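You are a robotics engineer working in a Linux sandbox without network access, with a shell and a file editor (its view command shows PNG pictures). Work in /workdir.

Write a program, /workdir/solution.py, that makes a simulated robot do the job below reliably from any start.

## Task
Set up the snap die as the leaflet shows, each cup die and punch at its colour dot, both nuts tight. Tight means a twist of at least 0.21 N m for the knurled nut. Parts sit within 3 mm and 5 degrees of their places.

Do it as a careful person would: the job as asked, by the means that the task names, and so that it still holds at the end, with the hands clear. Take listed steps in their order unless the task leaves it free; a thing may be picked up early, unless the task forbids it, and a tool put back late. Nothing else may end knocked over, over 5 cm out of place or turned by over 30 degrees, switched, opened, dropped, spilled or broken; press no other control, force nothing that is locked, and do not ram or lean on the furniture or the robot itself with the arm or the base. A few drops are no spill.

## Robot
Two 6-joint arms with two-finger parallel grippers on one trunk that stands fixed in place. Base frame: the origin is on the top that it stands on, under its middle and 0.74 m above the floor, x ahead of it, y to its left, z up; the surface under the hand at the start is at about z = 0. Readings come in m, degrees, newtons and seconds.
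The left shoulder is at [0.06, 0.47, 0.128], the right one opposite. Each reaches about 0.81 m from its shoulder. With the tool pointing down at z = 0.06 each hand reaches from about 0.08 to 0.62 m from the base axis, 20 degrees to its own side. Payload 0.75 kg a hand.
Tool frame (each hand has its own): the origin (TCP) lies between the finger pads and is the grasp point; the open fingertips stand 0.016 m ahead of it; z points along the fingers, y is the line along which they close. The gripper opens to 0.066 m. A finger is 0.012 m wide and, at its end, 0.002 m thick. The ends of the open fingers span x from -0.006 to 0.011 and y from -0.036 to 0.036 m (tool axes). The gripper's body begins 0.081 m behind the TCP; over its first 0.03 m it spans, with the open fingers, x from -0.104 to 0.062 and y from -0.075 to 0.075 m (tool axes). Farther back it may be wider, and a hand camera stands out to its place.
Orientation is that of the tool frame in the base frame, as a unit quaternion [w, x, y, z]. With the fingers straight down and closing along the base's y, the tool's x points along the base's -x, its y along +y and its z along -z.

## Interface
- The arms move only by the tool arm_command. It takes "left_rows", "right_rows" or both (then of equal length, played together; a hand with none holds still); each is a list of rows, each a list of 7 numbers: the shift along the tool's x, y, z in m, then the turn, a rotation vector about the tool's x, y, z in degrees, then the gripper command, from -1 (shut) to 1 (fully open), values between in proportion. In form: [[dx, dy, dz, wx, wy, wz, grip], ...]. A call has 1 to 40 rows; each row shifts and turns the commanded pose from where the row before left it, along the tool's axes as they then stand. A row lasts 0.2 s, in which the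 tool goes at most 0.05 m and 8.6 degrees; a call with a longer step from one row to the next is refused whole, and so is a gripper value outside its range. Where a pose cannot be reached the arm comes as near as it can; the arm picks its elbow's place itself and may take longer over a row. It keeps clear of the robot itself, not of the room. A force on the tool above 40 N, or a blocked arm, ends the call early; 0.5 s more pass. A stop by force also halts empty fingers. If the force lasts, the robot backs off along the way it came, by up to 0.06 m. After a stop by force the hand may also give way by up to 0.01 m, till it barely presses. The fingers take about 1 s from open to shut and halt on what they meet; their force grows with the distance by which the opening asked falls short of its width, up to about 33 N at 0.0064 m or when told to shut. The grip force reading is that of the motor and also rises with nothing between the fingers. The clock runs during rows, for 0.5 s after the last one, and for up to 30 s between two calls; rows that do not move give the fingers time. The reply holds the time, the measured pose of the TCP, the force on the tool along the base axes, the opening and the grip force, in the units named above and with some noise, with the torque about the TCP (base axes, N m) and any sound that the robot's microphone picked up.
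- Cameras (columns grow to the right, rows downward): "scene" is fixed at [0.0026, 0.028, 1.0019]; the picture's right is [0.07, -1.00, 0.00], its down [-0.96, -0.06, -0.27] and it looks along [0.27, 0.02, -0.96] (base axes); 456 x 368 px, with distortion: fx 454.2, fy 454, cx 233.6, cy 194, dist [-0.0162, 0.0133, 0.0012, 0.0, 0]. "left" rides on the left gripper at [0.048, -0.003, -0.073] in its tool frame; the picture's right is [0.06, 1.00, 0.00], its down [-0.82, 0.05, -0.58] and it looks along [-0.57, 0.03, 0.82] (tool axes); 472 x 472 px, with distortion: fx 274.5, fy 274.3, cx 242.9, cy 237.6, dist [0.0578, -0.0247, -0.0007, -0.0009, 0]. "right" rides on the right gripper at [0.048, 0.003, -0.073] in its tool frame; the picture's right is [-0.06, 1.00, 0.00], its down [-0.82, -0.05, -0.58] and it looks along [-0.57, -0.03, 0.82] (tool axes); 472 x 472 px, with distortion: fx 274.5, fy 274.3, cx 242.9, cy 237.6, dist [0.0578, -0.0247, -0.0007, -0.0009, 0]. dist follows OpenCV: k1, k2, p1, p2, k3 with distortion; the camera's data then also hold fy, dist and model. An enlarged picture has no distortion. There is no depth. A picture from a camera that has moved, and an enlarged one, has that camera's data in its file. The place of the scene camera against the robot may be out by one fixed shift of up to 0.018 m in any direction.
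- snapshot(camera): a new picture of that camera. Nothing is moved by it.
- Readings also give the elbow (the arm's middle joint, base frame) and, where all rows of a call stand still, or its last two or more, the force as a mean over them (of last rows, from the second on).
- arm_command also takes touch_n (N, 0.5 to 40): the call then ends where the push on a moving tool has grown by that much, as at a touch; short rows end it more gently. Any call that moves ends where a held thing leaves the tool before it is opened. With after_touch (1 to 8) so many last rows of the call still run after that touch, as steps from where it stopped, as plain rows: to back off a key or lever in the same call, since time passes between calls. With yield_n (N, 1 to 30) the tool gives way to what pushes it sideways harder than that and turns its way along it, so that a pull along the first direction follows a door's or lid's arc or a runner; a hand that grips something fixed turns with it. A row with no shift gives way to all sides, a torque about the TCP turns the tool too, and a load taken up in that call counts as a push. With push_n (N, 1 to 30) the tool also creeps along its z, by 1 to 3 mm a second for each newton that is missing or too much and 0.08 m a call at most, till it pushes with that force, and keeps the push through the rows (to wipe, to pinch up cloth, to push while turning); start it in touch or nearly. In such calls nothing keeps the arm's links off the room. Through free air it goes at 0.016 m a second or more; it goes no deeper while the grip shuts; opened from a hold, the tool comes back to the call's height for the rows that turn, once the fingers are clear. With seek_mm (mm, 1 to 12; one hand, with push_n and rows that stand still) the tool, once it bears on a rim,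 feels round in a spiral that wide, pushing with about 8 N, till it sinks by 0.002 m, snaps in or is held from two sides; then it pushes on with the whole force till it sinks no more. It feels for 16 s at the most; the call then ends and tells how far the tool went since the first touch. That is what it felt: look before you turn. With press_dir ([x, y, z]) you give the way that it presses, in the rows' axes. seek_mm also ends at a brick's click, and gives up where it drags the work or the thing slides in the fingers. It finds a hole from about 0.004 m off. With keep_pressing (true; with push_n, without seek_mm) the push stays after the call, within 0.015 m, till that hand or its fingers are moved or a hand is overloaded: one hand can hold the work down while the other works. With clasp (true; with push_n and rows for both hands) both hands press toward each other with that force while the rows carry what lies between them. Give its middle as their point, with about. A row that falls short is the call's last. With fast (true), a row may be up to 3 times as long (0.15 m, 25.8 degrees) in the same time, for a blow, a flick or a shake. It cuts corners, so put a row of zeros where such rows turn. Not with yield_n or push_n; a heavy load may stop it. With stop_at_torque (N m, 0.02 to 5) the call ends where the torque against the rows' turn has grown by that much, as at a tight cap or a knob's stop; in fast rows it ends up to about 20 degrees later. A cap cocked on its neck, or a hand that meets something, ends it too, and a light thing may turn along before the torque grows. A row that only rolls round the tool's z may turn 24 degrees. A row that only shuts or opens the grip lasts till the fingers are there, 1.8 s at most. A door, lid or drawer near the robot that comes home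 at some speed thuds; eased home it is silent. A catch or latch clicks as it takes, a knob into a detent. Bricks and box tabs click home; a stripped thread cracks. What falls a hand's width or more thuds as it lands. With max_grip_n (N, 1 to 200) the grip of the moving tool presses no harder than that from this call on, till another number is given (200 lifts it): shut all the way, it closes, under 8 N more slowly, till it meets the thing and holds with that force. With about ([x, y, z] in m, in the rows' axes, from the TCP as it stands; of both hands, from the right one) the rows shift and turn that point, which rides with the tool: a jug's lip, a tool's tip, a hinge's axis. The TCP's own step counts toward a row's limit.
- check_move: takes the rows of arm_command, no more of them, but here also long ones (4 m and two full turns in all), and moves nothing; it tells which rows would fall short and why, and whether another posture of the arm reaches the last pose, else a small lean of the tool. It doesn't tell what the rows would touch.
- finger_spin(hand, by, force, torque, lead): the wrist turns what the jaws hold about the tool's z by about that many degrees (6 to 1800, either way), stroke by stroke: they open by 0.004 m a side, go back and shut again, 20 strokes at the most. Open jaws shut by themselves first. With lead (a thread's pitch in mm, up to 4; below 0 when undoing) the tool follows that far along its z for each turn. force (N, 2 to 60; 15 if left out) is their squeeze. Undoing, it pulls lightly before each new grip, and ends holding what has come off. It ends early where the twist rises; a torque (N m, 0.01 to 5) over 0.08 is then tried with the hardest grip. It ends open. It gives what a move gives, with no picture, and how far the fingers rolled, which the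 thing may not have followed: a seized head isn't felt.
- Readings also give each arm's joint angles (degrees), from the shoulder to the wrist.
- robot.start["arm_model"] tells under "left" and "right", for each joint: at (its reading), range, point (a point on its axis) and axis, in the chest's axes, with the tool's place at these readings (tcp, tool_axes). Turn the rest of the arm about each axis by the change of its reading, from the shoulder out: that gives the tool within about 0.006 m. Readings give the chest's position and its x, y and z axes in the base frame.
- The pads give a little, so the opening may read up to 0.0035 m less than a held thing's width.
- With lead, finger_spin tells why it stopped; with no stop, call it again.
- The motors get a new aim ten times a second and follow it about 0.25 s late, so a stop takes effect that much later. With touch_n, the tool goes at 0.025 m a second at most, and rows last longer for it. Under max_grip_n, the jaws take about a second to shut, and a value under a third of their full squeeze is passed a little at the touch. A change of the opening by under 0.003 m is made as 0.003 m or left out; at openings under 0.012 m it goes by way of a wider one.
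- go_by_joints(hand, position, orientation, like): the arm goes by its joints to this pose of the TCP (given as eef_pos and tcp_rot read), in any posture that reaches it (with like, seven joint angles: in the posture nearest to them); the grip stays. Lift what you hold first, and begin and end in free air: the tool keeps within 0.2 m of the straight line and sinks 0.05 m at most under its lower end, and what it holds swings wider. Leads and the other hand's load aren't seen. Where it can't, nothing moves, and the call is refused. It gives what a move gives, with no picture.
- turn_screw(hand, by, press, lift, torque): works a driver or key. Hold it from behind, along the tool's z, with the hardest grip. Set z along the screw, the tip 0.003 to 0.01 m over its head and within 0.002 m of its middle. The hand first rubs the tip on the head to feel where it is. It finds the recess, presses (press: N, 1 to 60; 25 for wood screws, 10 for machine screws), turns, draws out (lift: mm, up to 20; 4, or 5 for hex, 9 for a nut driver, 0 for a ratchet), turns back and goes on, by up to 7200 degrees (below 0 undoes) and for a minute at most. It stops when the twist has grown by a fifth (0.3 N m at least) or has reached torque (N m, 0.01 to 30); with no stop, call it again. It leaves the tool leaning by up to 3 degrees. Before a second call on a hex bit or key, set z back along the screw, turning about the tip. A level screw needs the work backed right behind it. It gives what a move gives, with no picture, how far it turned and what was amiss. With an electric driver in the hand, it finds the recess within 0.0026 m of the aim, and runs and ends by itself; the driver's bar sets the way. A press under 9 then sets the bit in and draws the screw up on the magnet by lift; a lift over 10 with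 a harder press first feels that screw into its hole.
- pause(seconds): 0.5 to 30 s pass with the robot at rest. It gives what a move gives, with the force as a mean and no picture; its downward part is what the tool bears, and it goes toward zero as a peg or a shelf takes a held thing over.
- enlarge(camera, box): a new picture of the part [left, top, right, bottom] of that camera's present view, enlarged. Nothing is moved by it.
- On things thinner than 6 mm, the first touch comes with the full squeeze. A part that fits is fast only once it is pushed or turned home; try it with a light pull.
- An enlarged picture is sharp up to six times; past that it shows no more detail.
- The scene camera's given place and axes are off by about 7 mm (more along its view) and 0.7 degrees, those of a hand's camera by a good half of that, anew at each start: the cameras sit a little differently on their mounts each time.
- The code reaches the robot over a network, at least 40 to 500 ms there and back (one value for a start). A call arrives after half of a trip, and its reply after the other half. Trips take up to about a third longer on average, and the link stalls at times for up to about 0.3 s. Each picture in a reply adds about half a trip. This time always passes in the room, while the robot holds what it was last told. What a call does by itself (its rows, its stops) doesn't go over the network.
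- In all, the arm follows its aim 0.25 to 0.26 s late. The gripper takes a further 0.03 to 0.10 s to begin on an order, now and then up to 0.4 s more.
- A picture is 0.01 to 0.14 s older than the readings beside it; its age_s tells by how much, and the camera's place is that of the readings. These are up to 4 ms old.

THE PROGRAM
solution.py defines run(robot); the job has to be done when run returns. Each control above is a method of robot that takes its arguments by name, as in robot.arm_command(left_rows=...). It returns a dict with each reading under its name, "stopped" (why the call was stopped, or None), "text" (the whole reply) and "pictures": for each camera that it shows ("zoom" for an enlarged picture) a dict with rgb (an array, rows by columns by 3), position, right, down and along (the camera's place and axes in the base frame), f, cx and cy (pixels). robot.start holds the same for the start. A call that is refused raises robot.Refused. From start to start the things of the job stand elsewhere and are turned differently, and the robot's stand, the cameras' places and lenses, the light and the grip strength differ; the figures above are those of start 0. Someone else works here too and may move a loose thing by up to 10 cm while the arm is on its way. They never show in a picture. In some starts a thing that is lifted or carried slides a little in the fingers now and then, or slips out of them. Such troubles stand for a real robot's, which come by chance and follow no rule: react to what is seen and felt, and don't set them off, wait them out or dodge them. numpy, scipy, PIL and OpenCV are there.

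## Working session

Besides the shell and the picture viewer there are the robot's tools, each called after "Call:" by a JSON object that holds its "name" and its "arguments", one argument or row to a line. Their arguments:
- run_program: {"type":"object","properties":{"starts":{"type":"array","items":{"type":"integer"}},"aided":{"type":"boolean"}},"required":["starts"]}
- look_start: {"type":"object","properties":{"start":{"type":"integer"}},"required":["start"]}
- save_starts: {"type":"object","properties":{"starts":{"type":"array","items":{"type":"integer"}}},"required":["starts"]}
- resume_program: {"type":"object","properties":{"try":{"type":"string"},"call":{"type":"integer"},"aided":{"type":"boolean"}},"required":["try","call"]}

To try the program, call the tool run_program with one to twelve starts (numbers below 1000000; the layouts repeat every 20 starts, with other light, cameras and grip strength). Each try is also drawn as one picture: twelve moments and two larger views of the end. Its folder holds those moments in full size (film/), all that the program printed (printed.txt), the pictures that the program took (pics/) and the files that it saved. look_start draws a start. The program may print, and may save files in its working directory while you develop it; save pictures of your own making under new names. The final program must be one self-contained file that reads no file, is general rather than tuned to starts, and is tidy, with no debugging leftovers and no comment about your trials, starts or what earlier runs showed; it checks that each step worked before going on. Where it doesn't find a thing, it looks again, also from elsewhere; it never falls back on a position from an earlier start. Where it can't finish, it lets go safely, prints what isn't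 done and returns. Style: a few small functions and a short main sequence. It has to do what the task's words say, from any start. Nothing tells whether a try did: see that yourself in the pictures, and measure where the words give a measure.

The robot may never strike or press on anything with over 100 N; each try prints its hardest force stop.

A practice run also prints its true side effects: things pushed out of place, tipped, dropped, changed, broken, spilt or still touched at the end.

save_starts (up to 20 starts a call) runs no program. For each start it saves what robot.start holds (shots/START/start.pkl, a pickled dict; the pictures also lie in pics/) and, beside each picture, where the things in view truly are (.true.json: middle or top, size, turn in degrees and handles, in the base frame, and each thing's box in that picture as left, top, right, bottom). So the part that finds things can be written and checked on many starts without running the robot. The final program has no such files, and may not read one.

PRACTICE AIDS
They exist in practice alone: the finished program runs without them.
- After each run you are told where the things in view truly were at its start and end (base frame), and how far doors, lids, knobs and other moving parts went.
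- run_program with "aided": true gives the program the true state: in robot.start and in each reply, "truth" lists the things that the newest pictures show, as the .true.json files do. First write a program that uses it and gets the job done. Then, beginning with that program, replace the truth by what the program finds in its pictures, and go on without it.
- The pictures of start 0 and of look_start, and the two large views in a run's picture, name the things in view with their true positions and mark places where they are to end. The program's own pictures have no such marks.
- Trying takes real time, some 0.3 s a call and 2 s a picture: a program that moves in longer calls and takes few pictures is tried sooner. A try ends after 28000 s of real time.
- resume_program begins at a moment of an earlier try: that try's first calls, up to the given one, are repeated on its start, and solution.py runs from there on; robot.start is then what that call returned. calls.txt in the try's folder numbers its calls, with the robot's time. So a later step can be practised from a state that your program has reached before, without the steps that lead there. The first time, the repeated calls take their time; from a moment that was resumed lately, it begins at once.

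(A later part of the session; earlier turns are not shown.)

```bash
cd /workdir; cat src/a_shapes.py src/b_view.py
```

```text
"""Sets up the snap die: cup dies, edge guide, springs, punch plate, punches and nuts.

Lengths are in mm and angles in degrees. The world frame lies on the table under the middle of
the bolster, x away from the robot, y to its left. A pose is a 4 x 4 matrix.
"""
import copy
from collections import namedtuple
from itertools import combinations, islice, permutations, product

import cv2
import numpy as np
from numpy.linalg import inv, norm
from scipy.optimize import least_squares, nnls
from scipy.spatial.transform import Rotation


# ---------------------------------------------------------------- poses

def pose_of(axes, place):
    pose = np.eye(4)
    pose[:3, :3], pose[:3, 3] = axes, place
    return pose


def motion(amounts):
    """The pose for a shift and a rotation vector, six numbers in all."""
    return pose_of(cv2.Rodrigues(np.radians(np.array(amounts[3:], float)))[0], amounts[:3])


def amounts_of(pose):
    return np.r_[pose[:3, 3], Rotation.from_matrix(pose[:3, :3]).as_rotvec(degrees=True)]


def shift(x=0, y=0, z=0):
    return pose_of(np.eye(3), (x, y, z))


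def turn(x=0, y=0, z=0):
    return motion((0, 0, 0, x, y, z))


def apply(pose, points):
    return np.asarray(points, float) @ pose[:3, :3].T + pose[:3, 3]


def gap(pose, goal):
    """The shift and the turn, along the world's axes, that bring pose to goal."""
    return amounts_of(pose_of(goal[:3, :3] @ pose[:3, :3].T, goal[:3, 3] - pose[:3, 3]))


def moved(pose, amounts):
    return pose_of(motion(amounts)[:3, :3] @ pose[:3, :3], pose[:3, 3] + amounts[:3])


def between(start, end, stride, angle=8):
    """Poses on the straight way from start to end, at most stride and angle apart, without the start."""
    step = amounts_of(inv(start) @ end)
    count = int(max(norm(step[:3]) / stride, norm(step[3:]) / angle)) + 1
    return [start @ motion(step * (index + 1) / count) for index in range(count)]


def ramp(values, zero, one):
    return np.clip((values - zero) / (one - zero), 0, 1)


def slant(pose):
    """The angle between the pose's z and the vertical."""
    return np.degrees(np.arccos(np.clip(pose[2, 2], -1, 1)))


def hand_pose(place, heading, lean=0):
    """Fingers down, the camera looking along heading, the tips leaning that way by lean."""
    return shift(*place) @ turn(z=heading) @ turn(y=180 - lean)


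# ---------------------------------------------------------------- shapes

class Solid:
    """An upright cylinder (one radius) or box (two half widths). A flat one is a hole or a mark."""

    def __init__(self, paint, size, bottom, top=None, x=0, y=0):
        top = bottom if top is None else top
        self.paint, self.round, self.flat = paint, np.isscalar(size), top == bottom
        self.middle = np.array([x, y, (bottom + top) / 2])
        self.half = np.r_[np.ones(2) * size, max((top - bottom) / 2, .05)]

    def outline(self, eye):
        """Points on the edges that could show from eye, and the edges' directions."""
        wide, long, high = self.half
        lines, pieces = [], []
        if self.round:
            angle = np.linspace(0, 2 * np.pi, int(8 + 2.4 * wide), endpoint=False)
            ring = np.c_[np.cos(angle), np.sin(angle), 0 * angle]
            pieces = [(wide * ring + (0, 0, z), np.cross(ring, (0, 0, 1)))
                      for z in ([0] if self.flat else [high, -high])]
            x, y, _ = eye - self.middle
            spread = np.arccos(min(1, wide / max(np.hypot(x, y), 1e-6)))
            if spread > 0 and high > 1:
                lines = [(np.array([wide * np.cos(a), wide * np.sin(a), 0]), 2)
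                         for a in np.arctan2(y, x) + np.array([spread, -spread])]
        else:
            lines = [(np.roll((0, a, b), axis) * self.half, axis)
                     for axis, a, b in product(range(3), (1, -1), (1, -1))]
        for middle, axis in lines:
            count = int(max(2, min(self.half[axis] * .7, 10 + self.half[axis] * .2)))
            along = np.tile(np.eye(3)[axis], (count, 1))
            steps = (np.arange(count)[:, None] + .5) / count * 2 - 1
            pieces.append((middle + along * steps * self.half[axis], along))
        return self.middle + np.vstack([p for p, _ in pieces]), np.vstack([d for _, d in pieces])

    def entry(self, eye, rays, margin=0):
        """How many ray lengths from eye each ray enters the solid; infinite where it misses."""
        start, half = eye - self.middle, self.half + margin
        with np.errstate(divide="ignore", invalid="ignore"):
            one, two = (-half - start) / rays, (half - start) / rays
            near, far = np.minimum(one, two), np.maximum(one, two)
            if self.round:
                a, b = (rays[:, :2] ** 2).sum(1), rays[:, :2] @ start[:2]
                root = np.sqrt(b * b - a * (start[:2] @ start[:2] - half[0] ** 2))
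                near[:, 0], far[:, 0] = (-b - root) / a, (-b + root) / a
            near, far = near.max(1), far.min(1)
            return np.where((near < far) & (near > 0), near, np.inf)

    def distance(self, points):
        offset = np.abs(points - self.middle)
        if self.round:
            offset[..., 0], offset[..., 1] = np.hypot(offset[..., 0], offset[..., 1]), 0
        offset -= self.half
        return norm(np.maximum(offset, 0), axis=-1) + np.minimum(offset.max(-1), 0)

    def corners(self):
        return self.middle + self.half * np.array(list(product((1, -1), repeat=3)))

    def shifted(self, place):
        x, y, z = self.middle + place
        high = 0 if self.flat else self.half[2]
        return Solid(self.paint, self.half[0] if self.round else self.half[:2], z - high, z + high, x, y)


def holes(radius, heights, places, x=0):
    return [Solid("dark", radius, z, x=x, y=y) for z in heights for y in places]


BOARD_TOP, BOLSTER_TOP, PLATE_TOP, POST_TOP = 9, 31, 92, 106
DIE_X, DOT_X, PIN_X = -8, -29, 28
DIE_YS, POST_YS, PIN_YS = (34, 0, -34), (85, -85), (38, -38)

BOLSTER = ([Solid("grey", (40, 105), BOARD_TOP, BOLSTER_TOP)]
           + holes(6.3, [BOLSTER_TOP], DIE_YS, DIE_X)
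           + [Solid("dot", 5, BOLSTER_TOP, x=DOT_X, y=y) for y in DIE_YS]
           + [Solid("steel", 3, BOLSTER_TOP, 42, PIN_X, y) for y in PIN_YS]
           + [Solid("steel", 6, BOLSTER_TOP, PLATE_TOP, DIE_X, y) for y in POST_YS]
           + [Solid("steel", 4, PLATE_TOP, POST_TOP - .5, DIE_X, y) for y in POST_YS])


BOARD = Solid("wood", (160, 390), 0, BOARD_TOP, x=30)
HOLDERS = ([Solid("wood", (15, 71), BOARD_TOP, 23, -30, 225), Solid("wood", (15, 75), BOARD_TOP, 49, 70, -260)]
           + [Solid("wood", (25, 4), BOARD_TOP, 17, 120, y) for y in (60, -60)]
           + [Solid("wood", 5, BOARD_TOP, 19, 70, y) for y in (220, 300)])
SUPPORTS = [BOARD, BOLSTER[0], Solid("steel", (18, 102), 76, PLATE_TOP, DIE_X),
            Solid("wood", (15, 71), BOARD_TOP, 12, -30, 225), *HOLDERS[:4]]
SURROUNDINGS = [([Solid("leaflet", (100, 285), 0, 300, x=100)], shift(197) @ turn(y=28)),
                ([Solid("basket", (170, 130), 0, 100, 45, -538)], np.eye(4))]


def solids_of(kind, colour):
    """A part standing on the origin, a bar lying along y. The first solid is the one to grip."""
    return {
        "cup die": [Solid(colour, 9.8, 10.8, 23.3), Solid("steel", 6, .8, 10.8),
                    Solid("lid", 9.8, 23.4), Solid("lid", 9.1, 25)],
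        "punch": [Solid(colour, 10.7, 39.9, 50), Solid("steel", 5.9, 2.3, 39.9), Solid("lid", 4.1, 50.1)],
        "spring": [Solid(colour, 10.1, .4, 44.6)] + holes(6.8, (.3, 44.7), [0]),
        "nut": [Solid(colour, 14.3, 5, 14), Solid(colour, 8, 0, 5)] + holes(4.1, (0, 14), [0]),
        "edge guide": [Solid(colour, (7, 52), 0, 14)] + holes(3.65, (0, 14), PIN_YS),
        "punch plate": [Solid("steel", (18, 102), 0, 16)] + holes(6.5, (0, 16), DIE_YS + POST_YS),
    }[kind]


def floor_under(place):
    return BOARD_TOP if BOARD.distance(np.r_[place[:2], 5.]) < 0 else 0


def distances(things, points):
    """How far each point is from the nearest of the things, each a list of solids with its pose."""
    middle = points.reshape(-1, 3).mean(0)
    reach = norm(points - middle, axis=-1).max() + 40
    nearest = np.full(points.shape[:-1], 99.)
    for solids, pose in things:
        back = inv(pose)
        near = [solid for solid in solids if not solid.flat and solid.distance(apply(back, middle)) < reach]
        local = apply(back, points) if near else None
        for solid in near:
            np.minimum(nearest, solid.distance(local), out=nearest)
    return nearest


class Part:
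    """A loose part of the kit; its pose is None while it isn't known."""

    # The height of the grip on it; that of its foot as it meets the seat, is safely on it, is let go and sits.
    LEVELS = {"cup die": (16.5, BOLSTER_TOP, 26.5, 22, 20), "edge guide": (7.5, 43, 37, 32, BOLSTER_TOP),
              "spring": (25, POST_TOP, 70, 33, BOLSTER_TOP), "punch plate": (8, POST_TOP, 82, 76, 76),
              "punch": (42, PLATE_TOP, 72, 58, 53), "nut": (7.5, POST_TOP, 101.5, 96, PLATE_TOP)}

    def __init__(self, kind, colour):
        self.kind, self.colour, self.pose, self.last_place = kind, colour, None, np.zeros(3)
        self.name = f"{colour} {kind}" if kind in ("cup die", "punch") else kind
        self.grip_level, self.entry_level, self.caught_level, self.release_level, self.seat_level = self.LEVELS[kind]
        self.solids = solids_of(kind, colour)
        self.body = self.solids[0]
        self.width = 2 * self.body.half[0]
        self.points = np.vstack([solid.outline(solid.middle)[0][::2] for solid in self.solids if solid.paint != "dark"])
        self.points[self.points[:, 2] < 2.5, 2] = 0

    def middle(self, pose=None):
        return apply(self.pose if pose is None else pose, self.body.middle)

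    def bottom(self, pose):
        return apply(pose, self.points)[:, 2].min()

    def attitudes(self):
        """The ways in which the part can come to rest; for a bar, the level ones."""
        if not self.body.round:
            return [turn(z=yaw) for yaw in range(0, 180, 6)]
        lying = {"cup die": [90], "punch": [83], "spring": [90], "nut": [38, 90]}[self.kind]
        standing = [0] if self.kind == "spring" else [0, 180]
        return ([turn(y=tilt) for tilt in standing]
                + [turn(z=yaw) @ turn(y=tilt) for tilt in lying for yaw in range(0, 360, 20)])

    def tilted(self, pose, x=0, y=0):
        return pose @ shift(*self.body.middle) @ turn(x, y) @ shift(*-self.body.middle)


# ---------------------------------------------------------------- pictures

def finger_edges(opening):
    """For each finger, the corners of its outline as the hand's camera sees it (tool frame)."""
    corners = np.array([[24, 32.6, -60], [8.1, 2.4, 16], [8.1, 0, 16], [-1.5, 0, 16], [-27.3, 6.6, -60]])
    return [(corners + (0, opening / 2, 0)) * (1, side, 1) for side in (1, -1)]


class View:
    """A hand camera's picture, freed of distortion, with the camera's pose in the world."""

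    HUES = {"red": (2, 17, .42), "yellow": (46, 16, .57), "green": (125, 34, .28), "blue": (222, 25, .28)}

    def __init__(self, picture, camera, white=1):
        self.camera, self.white, self.paints = camera, np.float32(white), {}
        self.focus = np.array([picture["f"], picture["fy"]])
        self.centre = np.array([picture["cx"], picture["cy"]])
        self.size = np.array(picture["rgb"].shape[1::-1])
        lens = np.vstack([np.c_[np.diag(self.focus), self.centre], (0, 0, 1)])
        source, _ = cv2.initUndistortRectifyMap(lens, np.array(picture["dist"], float), None, lens,
                                                tuple(self.size), cv2.CV_32FC2)
        rgb = cv2.remap(np.float32(picture["rgb"]), source, None, cv2.INTER_CUBIC, None, cv2.BORDER_REPLICATE)
        self.rgb = cv2.GaussianBlur(np.clip(rgb, 0, 255), (0, 0), .8)
        self.tones = np.log(self.rgb + 25)
        self.free_depth = np.float32(((source > 2) & (source < self.size - 3)).all(2)) * 2000

    def paint(self, colour):
        """How much each pixel has that colour, from 0 to 1."""
        if colour not in self.paints:
            hue, saturation, value = cv2.split(cv2.cvtColor(self.rgb / self.white, cv2.COLOR_RGB2HSV))
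            if colour == "lid":
                self.paints[colour] = ramp(saturation + .06 * ramp(abs(hue - 105), 45, 30), .2, .1)
            elif colour == "dark":
                around = cv2.morphologyEx(value, cv2.MORPH_CLOSE, np.ones((41, 41)))
                self.paints[colour] = ramp(value / (around + 1), .75, .55)
            else:
                middle, spread, least = self.HUES[colour]
                least -= .14 * ramp(hue, 47, 52) if colour == "yellow" else 0
                self.paints[colour] = (ramp(abs((hue - middle + 180) % 360 - 180), spread + 3, spread - 3)
                                       * ramp(saturation, least - .06, least + .06) * ramp(value, 10, 25))
        return self.paints[colour]

    def depths(self, points):
        return (points - self.camera[:3, 3]) @ self.camera[:3, 2]

    def pixels(self, points):
        seen = apply(inv(self.camera), points)
        return self.centre + self.focus * seen[..., :2] / np.maximum(seen[..., 2:], 1e-3)

    def rays(self, pixels):
        flat = (np.asarray(pixels, float) - self.centre) / self.focus
        return np.concatenate([flat, np.ones(flat.shape[:-1] + (1,))], -1) @ self.camera[:3, :3].T

    def point_at(self, pixel, height):
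        """Where the ray through the pixel passes this height."""
        ray, eye = self.rays(pixel), self.camera[:3, 3]
        return eye + ray * (height - eye[2]) / min(ray[2], -1e-3)

    def cast(self, solids, pose, pixels, margin=0):
        """The depth at which each solid shows at each of the pixels."""
        eye, rays = apply(inv(pose), self.camera[:3, 3]), self.rays(pixels.reshape(-1, 2)) @ pose[:3, :3]
        return np.array([solid.entry(eye, rays, margin) for solid in solids]).reshape(-1, *pixels.shape[:2])

    def mask_fingers(self, tool, opening):
        fingers = np.zeros(self.free_depth.shape, np.uint8)
        for corners, x in zip(finger_edges(opening), (2000, -2000)):
            outline = np.vstack([self.pixels(apply(tool, corners)), (x, 2000)])
            cv2.fillPoly(fingers, [np.int32(outline.round())], 1)
        self.free_depth[cv2.dilate(fingers, np.ones((7, 7), np.uint8)) > 0] = 0

    def cover(self, solids, pose, margin=1, nearer=0):
        """Notes that these solids hide what lies behind them."""
        for solid in solids:
            corners = self.pixels(apply(pose, solid.corners()))
            low, high = (np.int32(np.clip(end, 0, self.size)) for end in (corners.min(0) - 9, corners.max(0) + 9))
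            if (high > low).all() and not solid.flat:
                window = self.free_depth[low[1]:high[1], low[0]:high[0]]
                np.minimum(window, self.cast([solid], pose, pixel_grid(low, high, 1), margin)[0] - nearer, out=window)

    def shows(self, points):
        """Which points are in the picture and behind neither a finger nor a known thing."""
        depths = self.depths(points)
        return (depths > 10) & (depths - 4 < sample(self.free_depth, self.pixels(points)[None], cv2.INTER_NEAREST)[0])

    def nearest_edges(self, pixels, normals, reach):
        """The offset along each normal to the strongest edge nearby, and that edge's strength."""
        steps = np.arange(-reach - 1, reach + 1.1, .5)
        lines = pixels[:, None] + steps[:, None] * normals[:, None]
        along = (normals[:, ::-1] * (1, -1))[:, None]
        profile = sum(sample(self.tones, lines + k * along) for k in (-1, 0, 1)) / 3
        slope = norm(profile[:, 2:] - profile[:, :-2], axis=2)
        before, here, after, steps = slope[:, :-2], slope[:, 1:-1], slope[:, 2:], steps[2:-2]
        peaks = np.where((here >= before) & (here >= after), here, 0)
        best = np.arange(len(pixels)), (peaks * np.exp(-(steps / reach) ** 2)).argmax(1)
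        bend = np.minimum(before[best] - 2 * here[best] + after[best], -1e-9)
        return steps[best[1]] + np.clip(.25 * (before[best] - after[best]) / bend, -.5, .5), peaks[best]


def sample(image, pixels, method=cv2.INTER_LINEAR):
    return cv2.remap(image, np.float32(np.clip(pixels, -99, 9999)), None, method)


def pixel_grid(low, high, step):
    return np.dstack(np.meshgrid(np.arange(low[0], high[0], step), np.arange(low[1], high[1], step)))


def visible_edges(view, solids, pose):
    eye = apply(inv(pose), view.camera[:3, 3])
    outlines = [solid.outline(eye) for solid in solids
                if not solid.flat or abs(eye[2] - solid.middle[2]) > .25 * norm(eye - solid.middle)]
    points, directions = map(np.vstack, zip(*outlines))
    clear = view.shows(apply(pose, points))
    for solid in solids:
        if not solid.flat:
            clear &= solid.entry(eye, points - eye, -.2) > 1
        elif solid.paint == "lid":
            clear &= solid.entry(eye, points - eye) > .995
    return points[clear], directions[clear]


def edge_equations(view, points, directions, pose, reach):
    """For each edge point: how its pixel moves as pose does, how far off it is, how strong the edge is."""
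    places = apply(pose, points)
    pixels = view.pixels(places)
    tangents = view.pixels(places + .01 * directions @ pose[:3, :3].T) - pixels
    normals = tangents[:, ::-1] * (1, -1) / (norm(tangents, axis=1, keepdims=True) + 1e-12)
    slope = np.c_[normals * view.focus, -(normals * (pixels - view.centre)).sum(1)] / view.depths(places)[:, None]
    slope = slope @ view.camera[:3, :3].T @ pose[:3, :3]
    return np.c_[slope, np.radians(np.cross(points, slope))], *view.nearest_edges(pixels, normals, reach)


Fit = namedtuple("Fit", "pose information share merit")


def fit_edges(views, solids, pose, doubt, reaches=(7, 5, 3, 2, 2), frame=None, edges=visible_edges):
    """Moves pose onto the edges in the views. It is good to about doubt along and about the frame's axes."""
    first, into = pose, np.eye(4) if frame is None else inv(frame) @ pose
    scaled = np.kron(np.eye(2), into[:3, :3])
    scaled[:3, 3:] = np.radians(np.cross(into[:3, 3], into[:3, :3].T).T)
    scaled /= np.array(doubt)[:, None]
    prior = scaled.T @ scaled
    for reach in reaches:
        found = [(view, *edges(view, solids, pose)) for view in views]
        found = [edge_equations(*entry, pose, reach) for entry in found if len(entry[1])]
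        if not found:
            return Fit(first, np.zeros((6, 6)), 0, 0)
        slopes, offsets, strengths = map(np.concatenate, zip(*found))
        trust, strayed, step = np.clip(strengths / .06 - .25, 0, 1), amounts_of(inv(first) @ pose), np.zeros(6)
        for width in np.array([1, .5, .3, .25, .25]) * reach:
            weights = trust / (1 + ((offsets - slopes @ step) / width) ** 2) / max(1, width) ** 2
            information = slopes.T @ (slopes * weights[:, None])
            step = np.linalg.solve(information + prior, slopes.T @ (weights * offsets) - prior @ strayed)
        pose = pose @ motion(step)
    met = trust * np.exp(-(offsets - slopes @ step) ** 2)
    return Fit(pose, information, met.mean(), (met - .3).sum())


def spot_maps(tones):
    """How much each millimetre of a top view looks like a dark hole and like a colour dot."""
    soft = cv2.GaussianBlur(tones, (0, 0), 1)
    middle = cv2.GaussianBlur(tones, (0, 0), 1.8)
    steps = np.array([middle - np.roll(soft, (round(9 * np.cos(a)), round(9 * np.sin(a))), (0, 1))
                      for a in np.arange(8) * np.pi / 4])
    spots = [np.clip((steps @ np.float32(mix)).min(0), 0, .5)
             for mix in ((-.33, -.33, -.33), (1, -1, 0), (-1, 1, 0), (0, 1, -1))]
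    return [cv2.dilate(cv2.GaussianBlur(spot, (0, 0), 1.5), np.ones((3, 3)))
            for spot in (spots[0], np.max(spots[1:], 0))]


def search_bolster(view):
    """Looks over a wide patch for the three holes and dots, then fits the bolster's edges."""
    grid = np.stack(np.meshgrid(np.arange(-130, 131), np.arange(-200, 201), [BOLSTER_TOP], indexing="ij"), -1)
    pixels = view.pixels(grid[:, :, 0])
    hole, dot = spot_maps(sample(view.tones, pixels))
    marks = np.array([(x, y, BOLSTER_TOP) for x in (DIE_X, DOT_X) for y in DIE_YS], float)
    trials = []
    for yaw, deep, wide in product(range(-12, 13, 3), (.9, 1, 1.1), (.88, .94, 1, 1.06, 1.12)):
        cells = np.int32(apply(turn(z=yaw), marks * (deep, wide, 1))[:, :2].round())
        score = sum(np.roll(spots, -cell, (0, 1)) for spots, cell in zip([hole] * 3 + [dot] * 3, cells))
        trials.append((score.max(), (cells + np.unravel_index(score.argmax(), score.shape)) % score.shape))
    cells = max(trials, key=lambda trial: trial[0])[1]
    rough, seen = shift(*(grid[(*cells[1], 0)] - marks[1])), pixels[tuple(cells.T)]
    step = least_squares(lambda x: np.r_[(view.pixels(apply(rough @ motion(x), marks)) - seen).ravel(),
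                                         x / np.repeat((20, 3.5), 3)], np.zeros(6), loss="soft_l1").x
    tilts = [shift(z=BOLSTER_TOP) @ turn(x, y) @ shift(z=-BOLSTER_TOP)
             for x, y in ((0, 0), (3, 0), (-3, 0), (0, 3), (0, -3))]
    return max((fit_edges([view], BOLSTER, rough @ motion(step) @ tilt, np.repeat((30, 8), 3), (8, 5, 3, 2, 2, 2))
                for tilt in tilts), key=lambda fit: fit.merit)


def fit_fingers(pictures, mount, opening):
    """The camera's true pose in the tool frame, from the dark fingers that stay put in all its pictures."""
    view = View(dict(pictures[0], rgb=np.max([picture["rgb"] for picture in pictures], 0)), mount)
    points, directions, inward = [], [], []
    for corners in finger_edges(opening):
        for a, b, part, count in ((1, 0, .36, 16), (2, 3, 1, 8), (3, 4, .47, 16)):
            line = corners[b] - corners[a]
            points.append(corners[a] + np.outer((np.arange(count) + .5) / count * part, line))
            directions.append(np.tile(line / norm(line), (count, 1)))
            across = (view.pixels(corners[a] + .2 * line) - view.pixels(corners[a]))[::-1] * (1, -1)
            across *= np.sign(across @ (view.pixels(corners.mean(0)) - view.pixels(corners[a]))) / norm(across)
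            inward.append(np.tile(across, (count, 1)))
    points, directions, inward = map(np.vstack, (points, directions, inward))
    offsets = np.array(list(product(np.arange(-14, 14.1), repeat=3)))
    pixels, light = view.pixels(points + offsets[:, None]), view.tones.mean(2)
    contrast = np.clip(sample(light, pixels - 3 * inward) - sample(light, pixels + 3 * inward), -.3, .5).mean(1)
    fit = fit_edges([view], None, shift(*offsets[contrast.argmax()]), np.repeat((5, .1), 3), (4, 3, 2, 2),
                    edges=lambda *_: (points, directions))
    return inv(fit.pose) @ mount if fit.share > .5 else mount
```

```bash
cd /workdir; cat src/c_model.py src/d_find.py; cat t9.py
```

```text
# ---------------------------------------------------------------- the arm's geometry

UPPER_ARM, UPPER_ARM_BEND, FOREARM, HAND = 305.94, 11.31, 300, 200
JOINT_LOW, JOINT_HIGH = np.array([(-150, -60, 36, -110, 15, -162), (150, 66, 165, 110, 121, 162)])


def joints_for(shoulder, reading):
    """The six joint angles for a tool pose in the base frame, elbow up; stretched out if it is too far."""
    x, y, z = wrist = reading[:3, 3] - HAND * reading[:3, 2] - shoulder
    cosine = np.clip((wrist @ wrist - UPPER_ARM ** 2 - FOREARM ** 2) / (2 * UPPER_ARM * FOREARM), -1, 1)
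    elbow, waist = np.arccos(cosine), np.arctan2(y, x)
    upper = np.arctan2(np.hypot(x, y), z) - np.arctan2(FOREARM * np.sin(elbow), UPPER_ARM + FOREARM * cosine)
    hand = (turn(y=-np.degrees(upper + elbow)) @ turn(z=-np.degrees(waist)) @ reading)[:3, :3]
    angles = waist, upper, elbow, np.arctan2(hand[1, 2], hand[0, 2]), np.arccos(hand[2, 2]), \
        np.arctan2(hand[2, 1], -hand[2, 0])
    return np.degrees(angles) + (0, -UPPER_ARM_BEND, UPPER_ARM_BEND, 0, 0, 0)


def links_for(shoulder, angles):
    """The frame of each joint and, last, that of the tool."""
    frames, frame = [], shift(*shoulder)
    links = (0, 0, 0), (60, 0, 300), (0, 0, 200), (0, 0, 100), (0, 0, 100), (0, 0, 100)
    for angle, axis, link in zip(angles, "zyyzyz", links):
        frames.append(frame)
        frame = frame @ turn(**{axis: angle}) @ shift(*link)
    return np.array(frames + [frame])


class Calibration:
    """Turns the arm's readings into true world poses. It learns from views of the bolster how far the
    joints are offset, how they sag, how the hand sits on the wrist and where the robot stands."""

    DOUBT = np.r_[1.5, 1.5, 1.5, 3, 1.5, 1.5,  .3, .3, 1.5, 1.5,  .5, .5, .5, .4, .4, .4,  15, 100, 3, .3, .3, 1]
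    BOLSTER_AHEAD = 315

    def __init__(self, shoulder):
        self.shoulder, self.errors, self.sightings = shoulder, np.zeros(len(self.DOUBT)), []

    def true_pose(self, reading, errors=None, chain=None):
        errors = self.errors if errors is None else errors
        places, axes, torques = chain or self.chain(reading)
        pose = shift(-self.BOLSTER_AHEAD) @ motion(errors[16:])
        for place, axis, angle in zip(places, axes, errors[:6] + torques * np.r_[0, errors[6:10], 0]):
            rotation = cv2.Rodrigues(axis * np.radians(angle))[0]
            pose = pose @ pose_of(rotation, place - rotation @ place)
        return pose @ reading @ motion(errors[10:16])

    def chain(self, reading):
        """Each joint's place, axis and the torque of the arm's weight on it."""
        frames = links_for(self.shoulder, joints_for(self.shoulder, reading))
        places, axes = frames[:6, :3, 3], frames[range(6), :3, (2, 1, 1, 2, 1, 2)]
        middles = (places + np.vstack([places[1:], places[5:]])) / 2
        weights = np.array([0, .8, .6, .4, .3, .7])[:, None] * .0098
        moments = np.array([(weights * (middles - places[j]))[j:].sum(0) for j in range(6)])
        return places, axes, moments[:, 0] * axes[:, 1] - moments[:, 1] * axes[:, 0]

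    def rough_reading(self, pose):
        return shift(self.BOLSTER_AHEAD - self.errors[16], -self.errors[17]) @ pose

    def reading_for(self, pose):
        reading = self.rough_reading(pose)
        for _ in range(3):
            reading = reading @ inv(self.true_pose(reading)) @ pose
        return reading

    def learn(self, reading, pose, information):
        """Takes in one more sighting: at this reading the tool was seen to stand at pose."""
        spread = inv(information + np.eye(6) * 1e-4) + np.diag(np.repeat((.5, .15), 3) ** 2)
        self.sightings.append((reading, self.chain(reading), inv(pose), np.linalg.cholesky(inv(spread)).T))

        def misfit(scaled):
            return np.concatenate([scaled] + [
                weight @ amounts_of(self.true_pose(read, scaled * self.DOUBT, chain) @ back)
                for read, chain, back, weight in self.sightings])

        self.errors = self.DOUBT * least_squares(misfit, self.errors / self.DOUBT, loss="soft_l1", f_scale=2,
                                                 max_nfev=8).x


# ---------------------------------------------------------------- finding parts

WORK_AREA = np.array([(-290, -425), (205, 470)])
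Match = namedtuple("Match", "overlap shown pose")
Sighting = namedtuple("Sighting", "score pose")


def match_paint(view, part, pose, slack):
    """Slides the part, level and by up to slack, to where its colours best cover the picture's."""
    middle = part.middle(pose)
    depth = view.depths(middle)
    if depth < 30 or abs(view.pixels(middle) - view.size / 2).max() > view.size[0] * .7:
        return Match(0, 0, pose)
    scale = view.focus[0] / depth
    corners = np.clip(view.pixels(apply(pose, part.body.corners())), -150, view.size + 150)
    low, high = corners.min(0) - 4 * scale, corners.max(0) + 4 * scale
    step = max(1, np.sqrt(np.prod(high - low)) / (36 if part.body.round else 70))
    depths, spare = view.cast(part.solids, pose, pixel_grid(low, high, step)), int(slack * scale / step + .5)
    paints = np.where(np.isfinite(depths).any(0), np.array([s.paint for s in part.solids])[depths.argmin(0)], "")
    painted, lid = np.float32(paints == part.colour), np.float32(paints == "lid") * .6
    around = cv2.dilate(painted, np.ones((3, 3)), iterations=int(2.5 * scale / step + 1))
    pixels = low + step * pixel_grid((-spare, -spare), np.add(painted.shape[::-1], spare), 1)
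    level = (middle[2] + part.body.half[2] - view.camera[2, 3]) / np.minimum(view.rays(pixels)[..., 2], -1e-3)
    valid = np.float32(sample(view.free_depth, pixels, cv2.INTER_NEAREST) > np.minimum(level, depth + 100) - 3)
    seen, steel = (sample(view.paint(paint), pixels) * valid for paint in (part.colour, "lid"))
    both, lids, shown, lids_shown, near = (
        cv2.matchTemplate(a, b, cv2.TM_CCORR)
        for a, b in ((seen, painted), (steel, lid), (valid, painted), (valid, lid), (seen, around)))
    area = painted.sum() + lid.sum() + 1
    overlap = (both + np.minimum(lids, 4 * both)) / (.8 * (shown + lids_shown) + .2 * area + near - both)
    best = np.unravel_index(overlap.argmax(), overlap.shape)
    place = view.point_at(view.pixels(middle) + step * (np.array(best[::-1]) - spare), middle[2])
    return Match(float(overlap[best]), float(shown[best] / max(painted.sum(), 150 * (scale / step) ** 2)),
                 shift(*place - middle) @ pose)


def patches(view, colour, around, radius):
    """The middle pixel of each patch of that colour within radius that could belong to a part."""
    _, _, boxes, pixels = cv2.connectedComponentsWithStats(np.uint8((view.paint(colour) > .5) & (view.free_depth > 0)))
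    for box, pixel in zip(boxes[1:], pixels[1:]):
        place = view.point_at(pixel, 25)
        area = box[cv2.CC_STAT_AREA] * (view.depths(place) / view.focus[0]) ** 2
        if (30 < area < (220 if colour == "dark" else 4000) and norm(place - view.camera[:3, 3]) < 420
                and norm(place[:2] - around[:2]) < radius and view.shows(view.point_at(pixel, 100)[None])[0]
                and (abs(place[:2] - WORK_AREA.mean(0)) < np.ptp(WORK_AREA, axis=0) / 2 + 30).all()):
            yield pixel


def resting_poses(view, part, attitude, pixel):
    """Where the part, turned like this and with its middle on the pixel's ray, could rest."""
    middle = part.middle(attitude)
    height = middle[2] - part.bottom(attitude)
    places, overhang = [view.point_at(pixel, height)], 2 if part.body.round else np.array([30, 60])
    if (abs(places[0] - BOARD.middle)[:2] < BOARD.half[:2] - 10).all():
        places = []
    for solid in SUPPORTS:
        place = view.point_at(pixel, height + solid.middle[2] + solid.half[2])
        if (abs(place - solid.middle)[:2] < solid.half[:2] + overhang).all():
            places.append(place)
    return [shift(*place - middle) @ attitude for place in places or [view.point_at(pixel, height)]]


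def rough_poses(view, part, pixels):
    """The poses of the part that best explain these patches of colour."""
    if part.kind == "punch plate":
        for a, b in combinations([view.point_at(pixel, 30) for pixel in pixels], 2):
            if abs(norm(a - b) - 34) < 5:
                lying = turn(z=np.degrees(np.arctan2(*(a - b)[1::-1])) - 90) @ shift(z=-16)
                yield from (match_paint(view, part, shift(*hole) @ lying, 3) for hole in (a, b))
        return
    for pixel in pixels:
        matches = sorted((match_paint(view, part, pose, 8 if part.body.round else 32) for attitude in part.attitudes()
                          for pose in resting_poses(view, part, attitude, pixel)), key=lambda match: -match.overlap)
        upright = [match for match in matches if slant(match.pose) < 1]
        for match in upright[:2] + [match for match in matches if slant(match.pose) > 1][:2]:
            yield match_paint(view, part, match.pose, 5)


def best_tilt(view, part, pose):
    """Fits the part; a bar may be propped up or lie on its side."""
    frame = pose @ shift(*part.body.middle)
    if part.body.round:
        return fit_edges([view], part.solids, pose, (4, 4, 2.5, 6, 6, 6), frame=frame)
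    tilts = [(0, 0), (0, 20), (0, -20)] + [(9, 0), (-9, 0), (0, 90)] * (part.kind == "edge guide")
    starts = [part.tilted(pose, *tilt) for tilt in tilts]
    starts += [pose @ shift(y=y, z=z) for y in (-3, 3) for z in (-4, 4)]
    return max((fit_edges([view], part.solids, start, np.full(6, 5), (8, 6, 4, 3, 2, 2), frame)
                for start in starts), key=lambda fit: fit.merit)


def overlap_in(views, part, pose):
    """How well the views that show this place bear out that the part is there, from 0 to 1."""
    matches = [match_paint(view, part, pose, 3) for view in views]
    weights = [match.shown * ramp(norm(part.middle(pose) - view.camera[:3, 3]), 520, 150) ** 2
               for match, view in zip(matches, views)]
    return np.dot(weights, [match.overlap for match in matches]) / (sum(weights) + .1)


def rate(views, part, fit):
    return Sighting(overlap_in(views, part, fit.pose) * (.5 + .8 * fit.share), fit.pose)


def sightings(views, part, around=np.zeros(2), radius=600):
    """All the places within radius where the views show something like the part, the best first."""
    found = []
    for view in views:
        known = [view.pixels(part.middle(pose)) for score, pose in found if score > .7]
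        fresh = [pixel for pixel in patches(view, part.colour, around, radius)
                 if all(norm(pixel - other) > 10 for other in known)]
        for match in rough_poses(view, part, fresh):
            place = part.middle(match.pose)
            if (match.overlap > .3 and (np.clip(place[:2], *WORK_AREA) == place[:2]).all()
                    and BOLSTER[0].distance(apply(match.pose, part.points)).min() > -6):
                found.append(rate(views, part, best_tilt(view, part, match.pose)))
    return sorted(found, key=lambda sighting: -sighting.score)


def track(view, part, slack):
    """The part, refitted near its last pose."""
    pose = match_paint(view, part, part.pose, slack).pose
    return rate([view], part, fit_edges([view], part.solids, pose, (3, 3, 1.5, 2, 2, 2), frame=shift(*part.middle(pose))))


def settled(view, part, pose):
    """Takes a part that nearly stands square or nearly rests on something to do so exactly."""
    up = np.eye(3)[abs(pose[2, :3]).argmax()] * np.sign(pose[2, :3])
    lean = np.cross(pose[:3, :3] @ up, (0, 0, 1))
    square = norm(lean) < (.13 * abs(up[2]) if part.body.round else .035)
    attitude = motion(np.r_[0, 0, 0, np.degrees(lean) * square]) @ pose_of(pose[:3, :3], 0)
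    rest = min(resting_poses(view, part, attitude, view.pixels(part.middle(pose))),
               key=lambda rest: norm(part.middle(rest) - part.middle(pose)))
    if norm(part.middle(rest) - part.middle(pose)) > 7 or not (square or part.body.round):
        return shift(z=max(0, -part.bottom(pose))) @ pose
    tilt = .2 if square else 2
    return fit_edges([view], part.solids, rest, (3, 3, .4, tilt, tilt, 3), (4, 3, 2, 2), shift(*part.middle(rest))).pose


# survey detection offline
from u12 import *
DS=pickle.load(open('ds.pkl','rb')); TR=pickle.load(open('truth.pkl','rb'))
def dsview(d):
    tool=(inv(d['fix']) if d['share']>.45 else np.eye(4))@d['tool']; v=View(d['pic'],tool@d['mount']); v.mask_fingers(tool,66); return v
def views_of(s):
    if s not in DS: return [mkview(d) for d in data('012_start%d'%s)[:18]]
    V=[dsview(d) for d in DS[s]]
    for W in(V[:8],V[8:]):
        P=np.array([[x,y,31] for x in(10,15,35) for y in(-60,-20,0,20,60)],float)
        g=np.array([np.median(sample(v.rgb,v.pixels(P)[None])[0][v.shows(P)],0) for v in W[:4]]); g=np.median(g/g.mean(1,keepdims=True),0)
        for v in W: v.white=np.float32(g)
    return V
class FR: pass
def bench_of(s):
    r=FR(); r.start=pickle.load(open(f'shots/{s}/start.pkl','rb')); b=Bench(r); DEV['truth']=TR[s%20]; DEV['replay']='v/r/'
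    DEV['B']=[np.array(t['centre'])*[1000,1000,0] for t in TR[s%20] if t['name']=='die bolster'][0]
    for a in b.arms: a.calibration.errors[17]=-DEV['B'][1]
    return b
if __name__=='__main__':
  import re
  for s in map(int,sys.argv[1:]):
    b=bench_of(s); V=views_of(s); t0=time.time(); L=[]
    def nt(*a,**k):
        e=[float(x) for x in re.findall(r'-?[\d.]+',a[3])]; bad=norm(e[:2])>3 or abs(e[2])>4 or abs(e[3]-e[4])>7
        L.append('%s %d%s'%(a[1][-3:],a[2]*100,' '+a[3] if bad else ''))
    G['note']=nt; b.find(V); print(s,*L,'MISSING',[p.name for p in b.loose if p.pose is None],'%.0fs'%(time.time()-t0),sep='|',flush=True)
```

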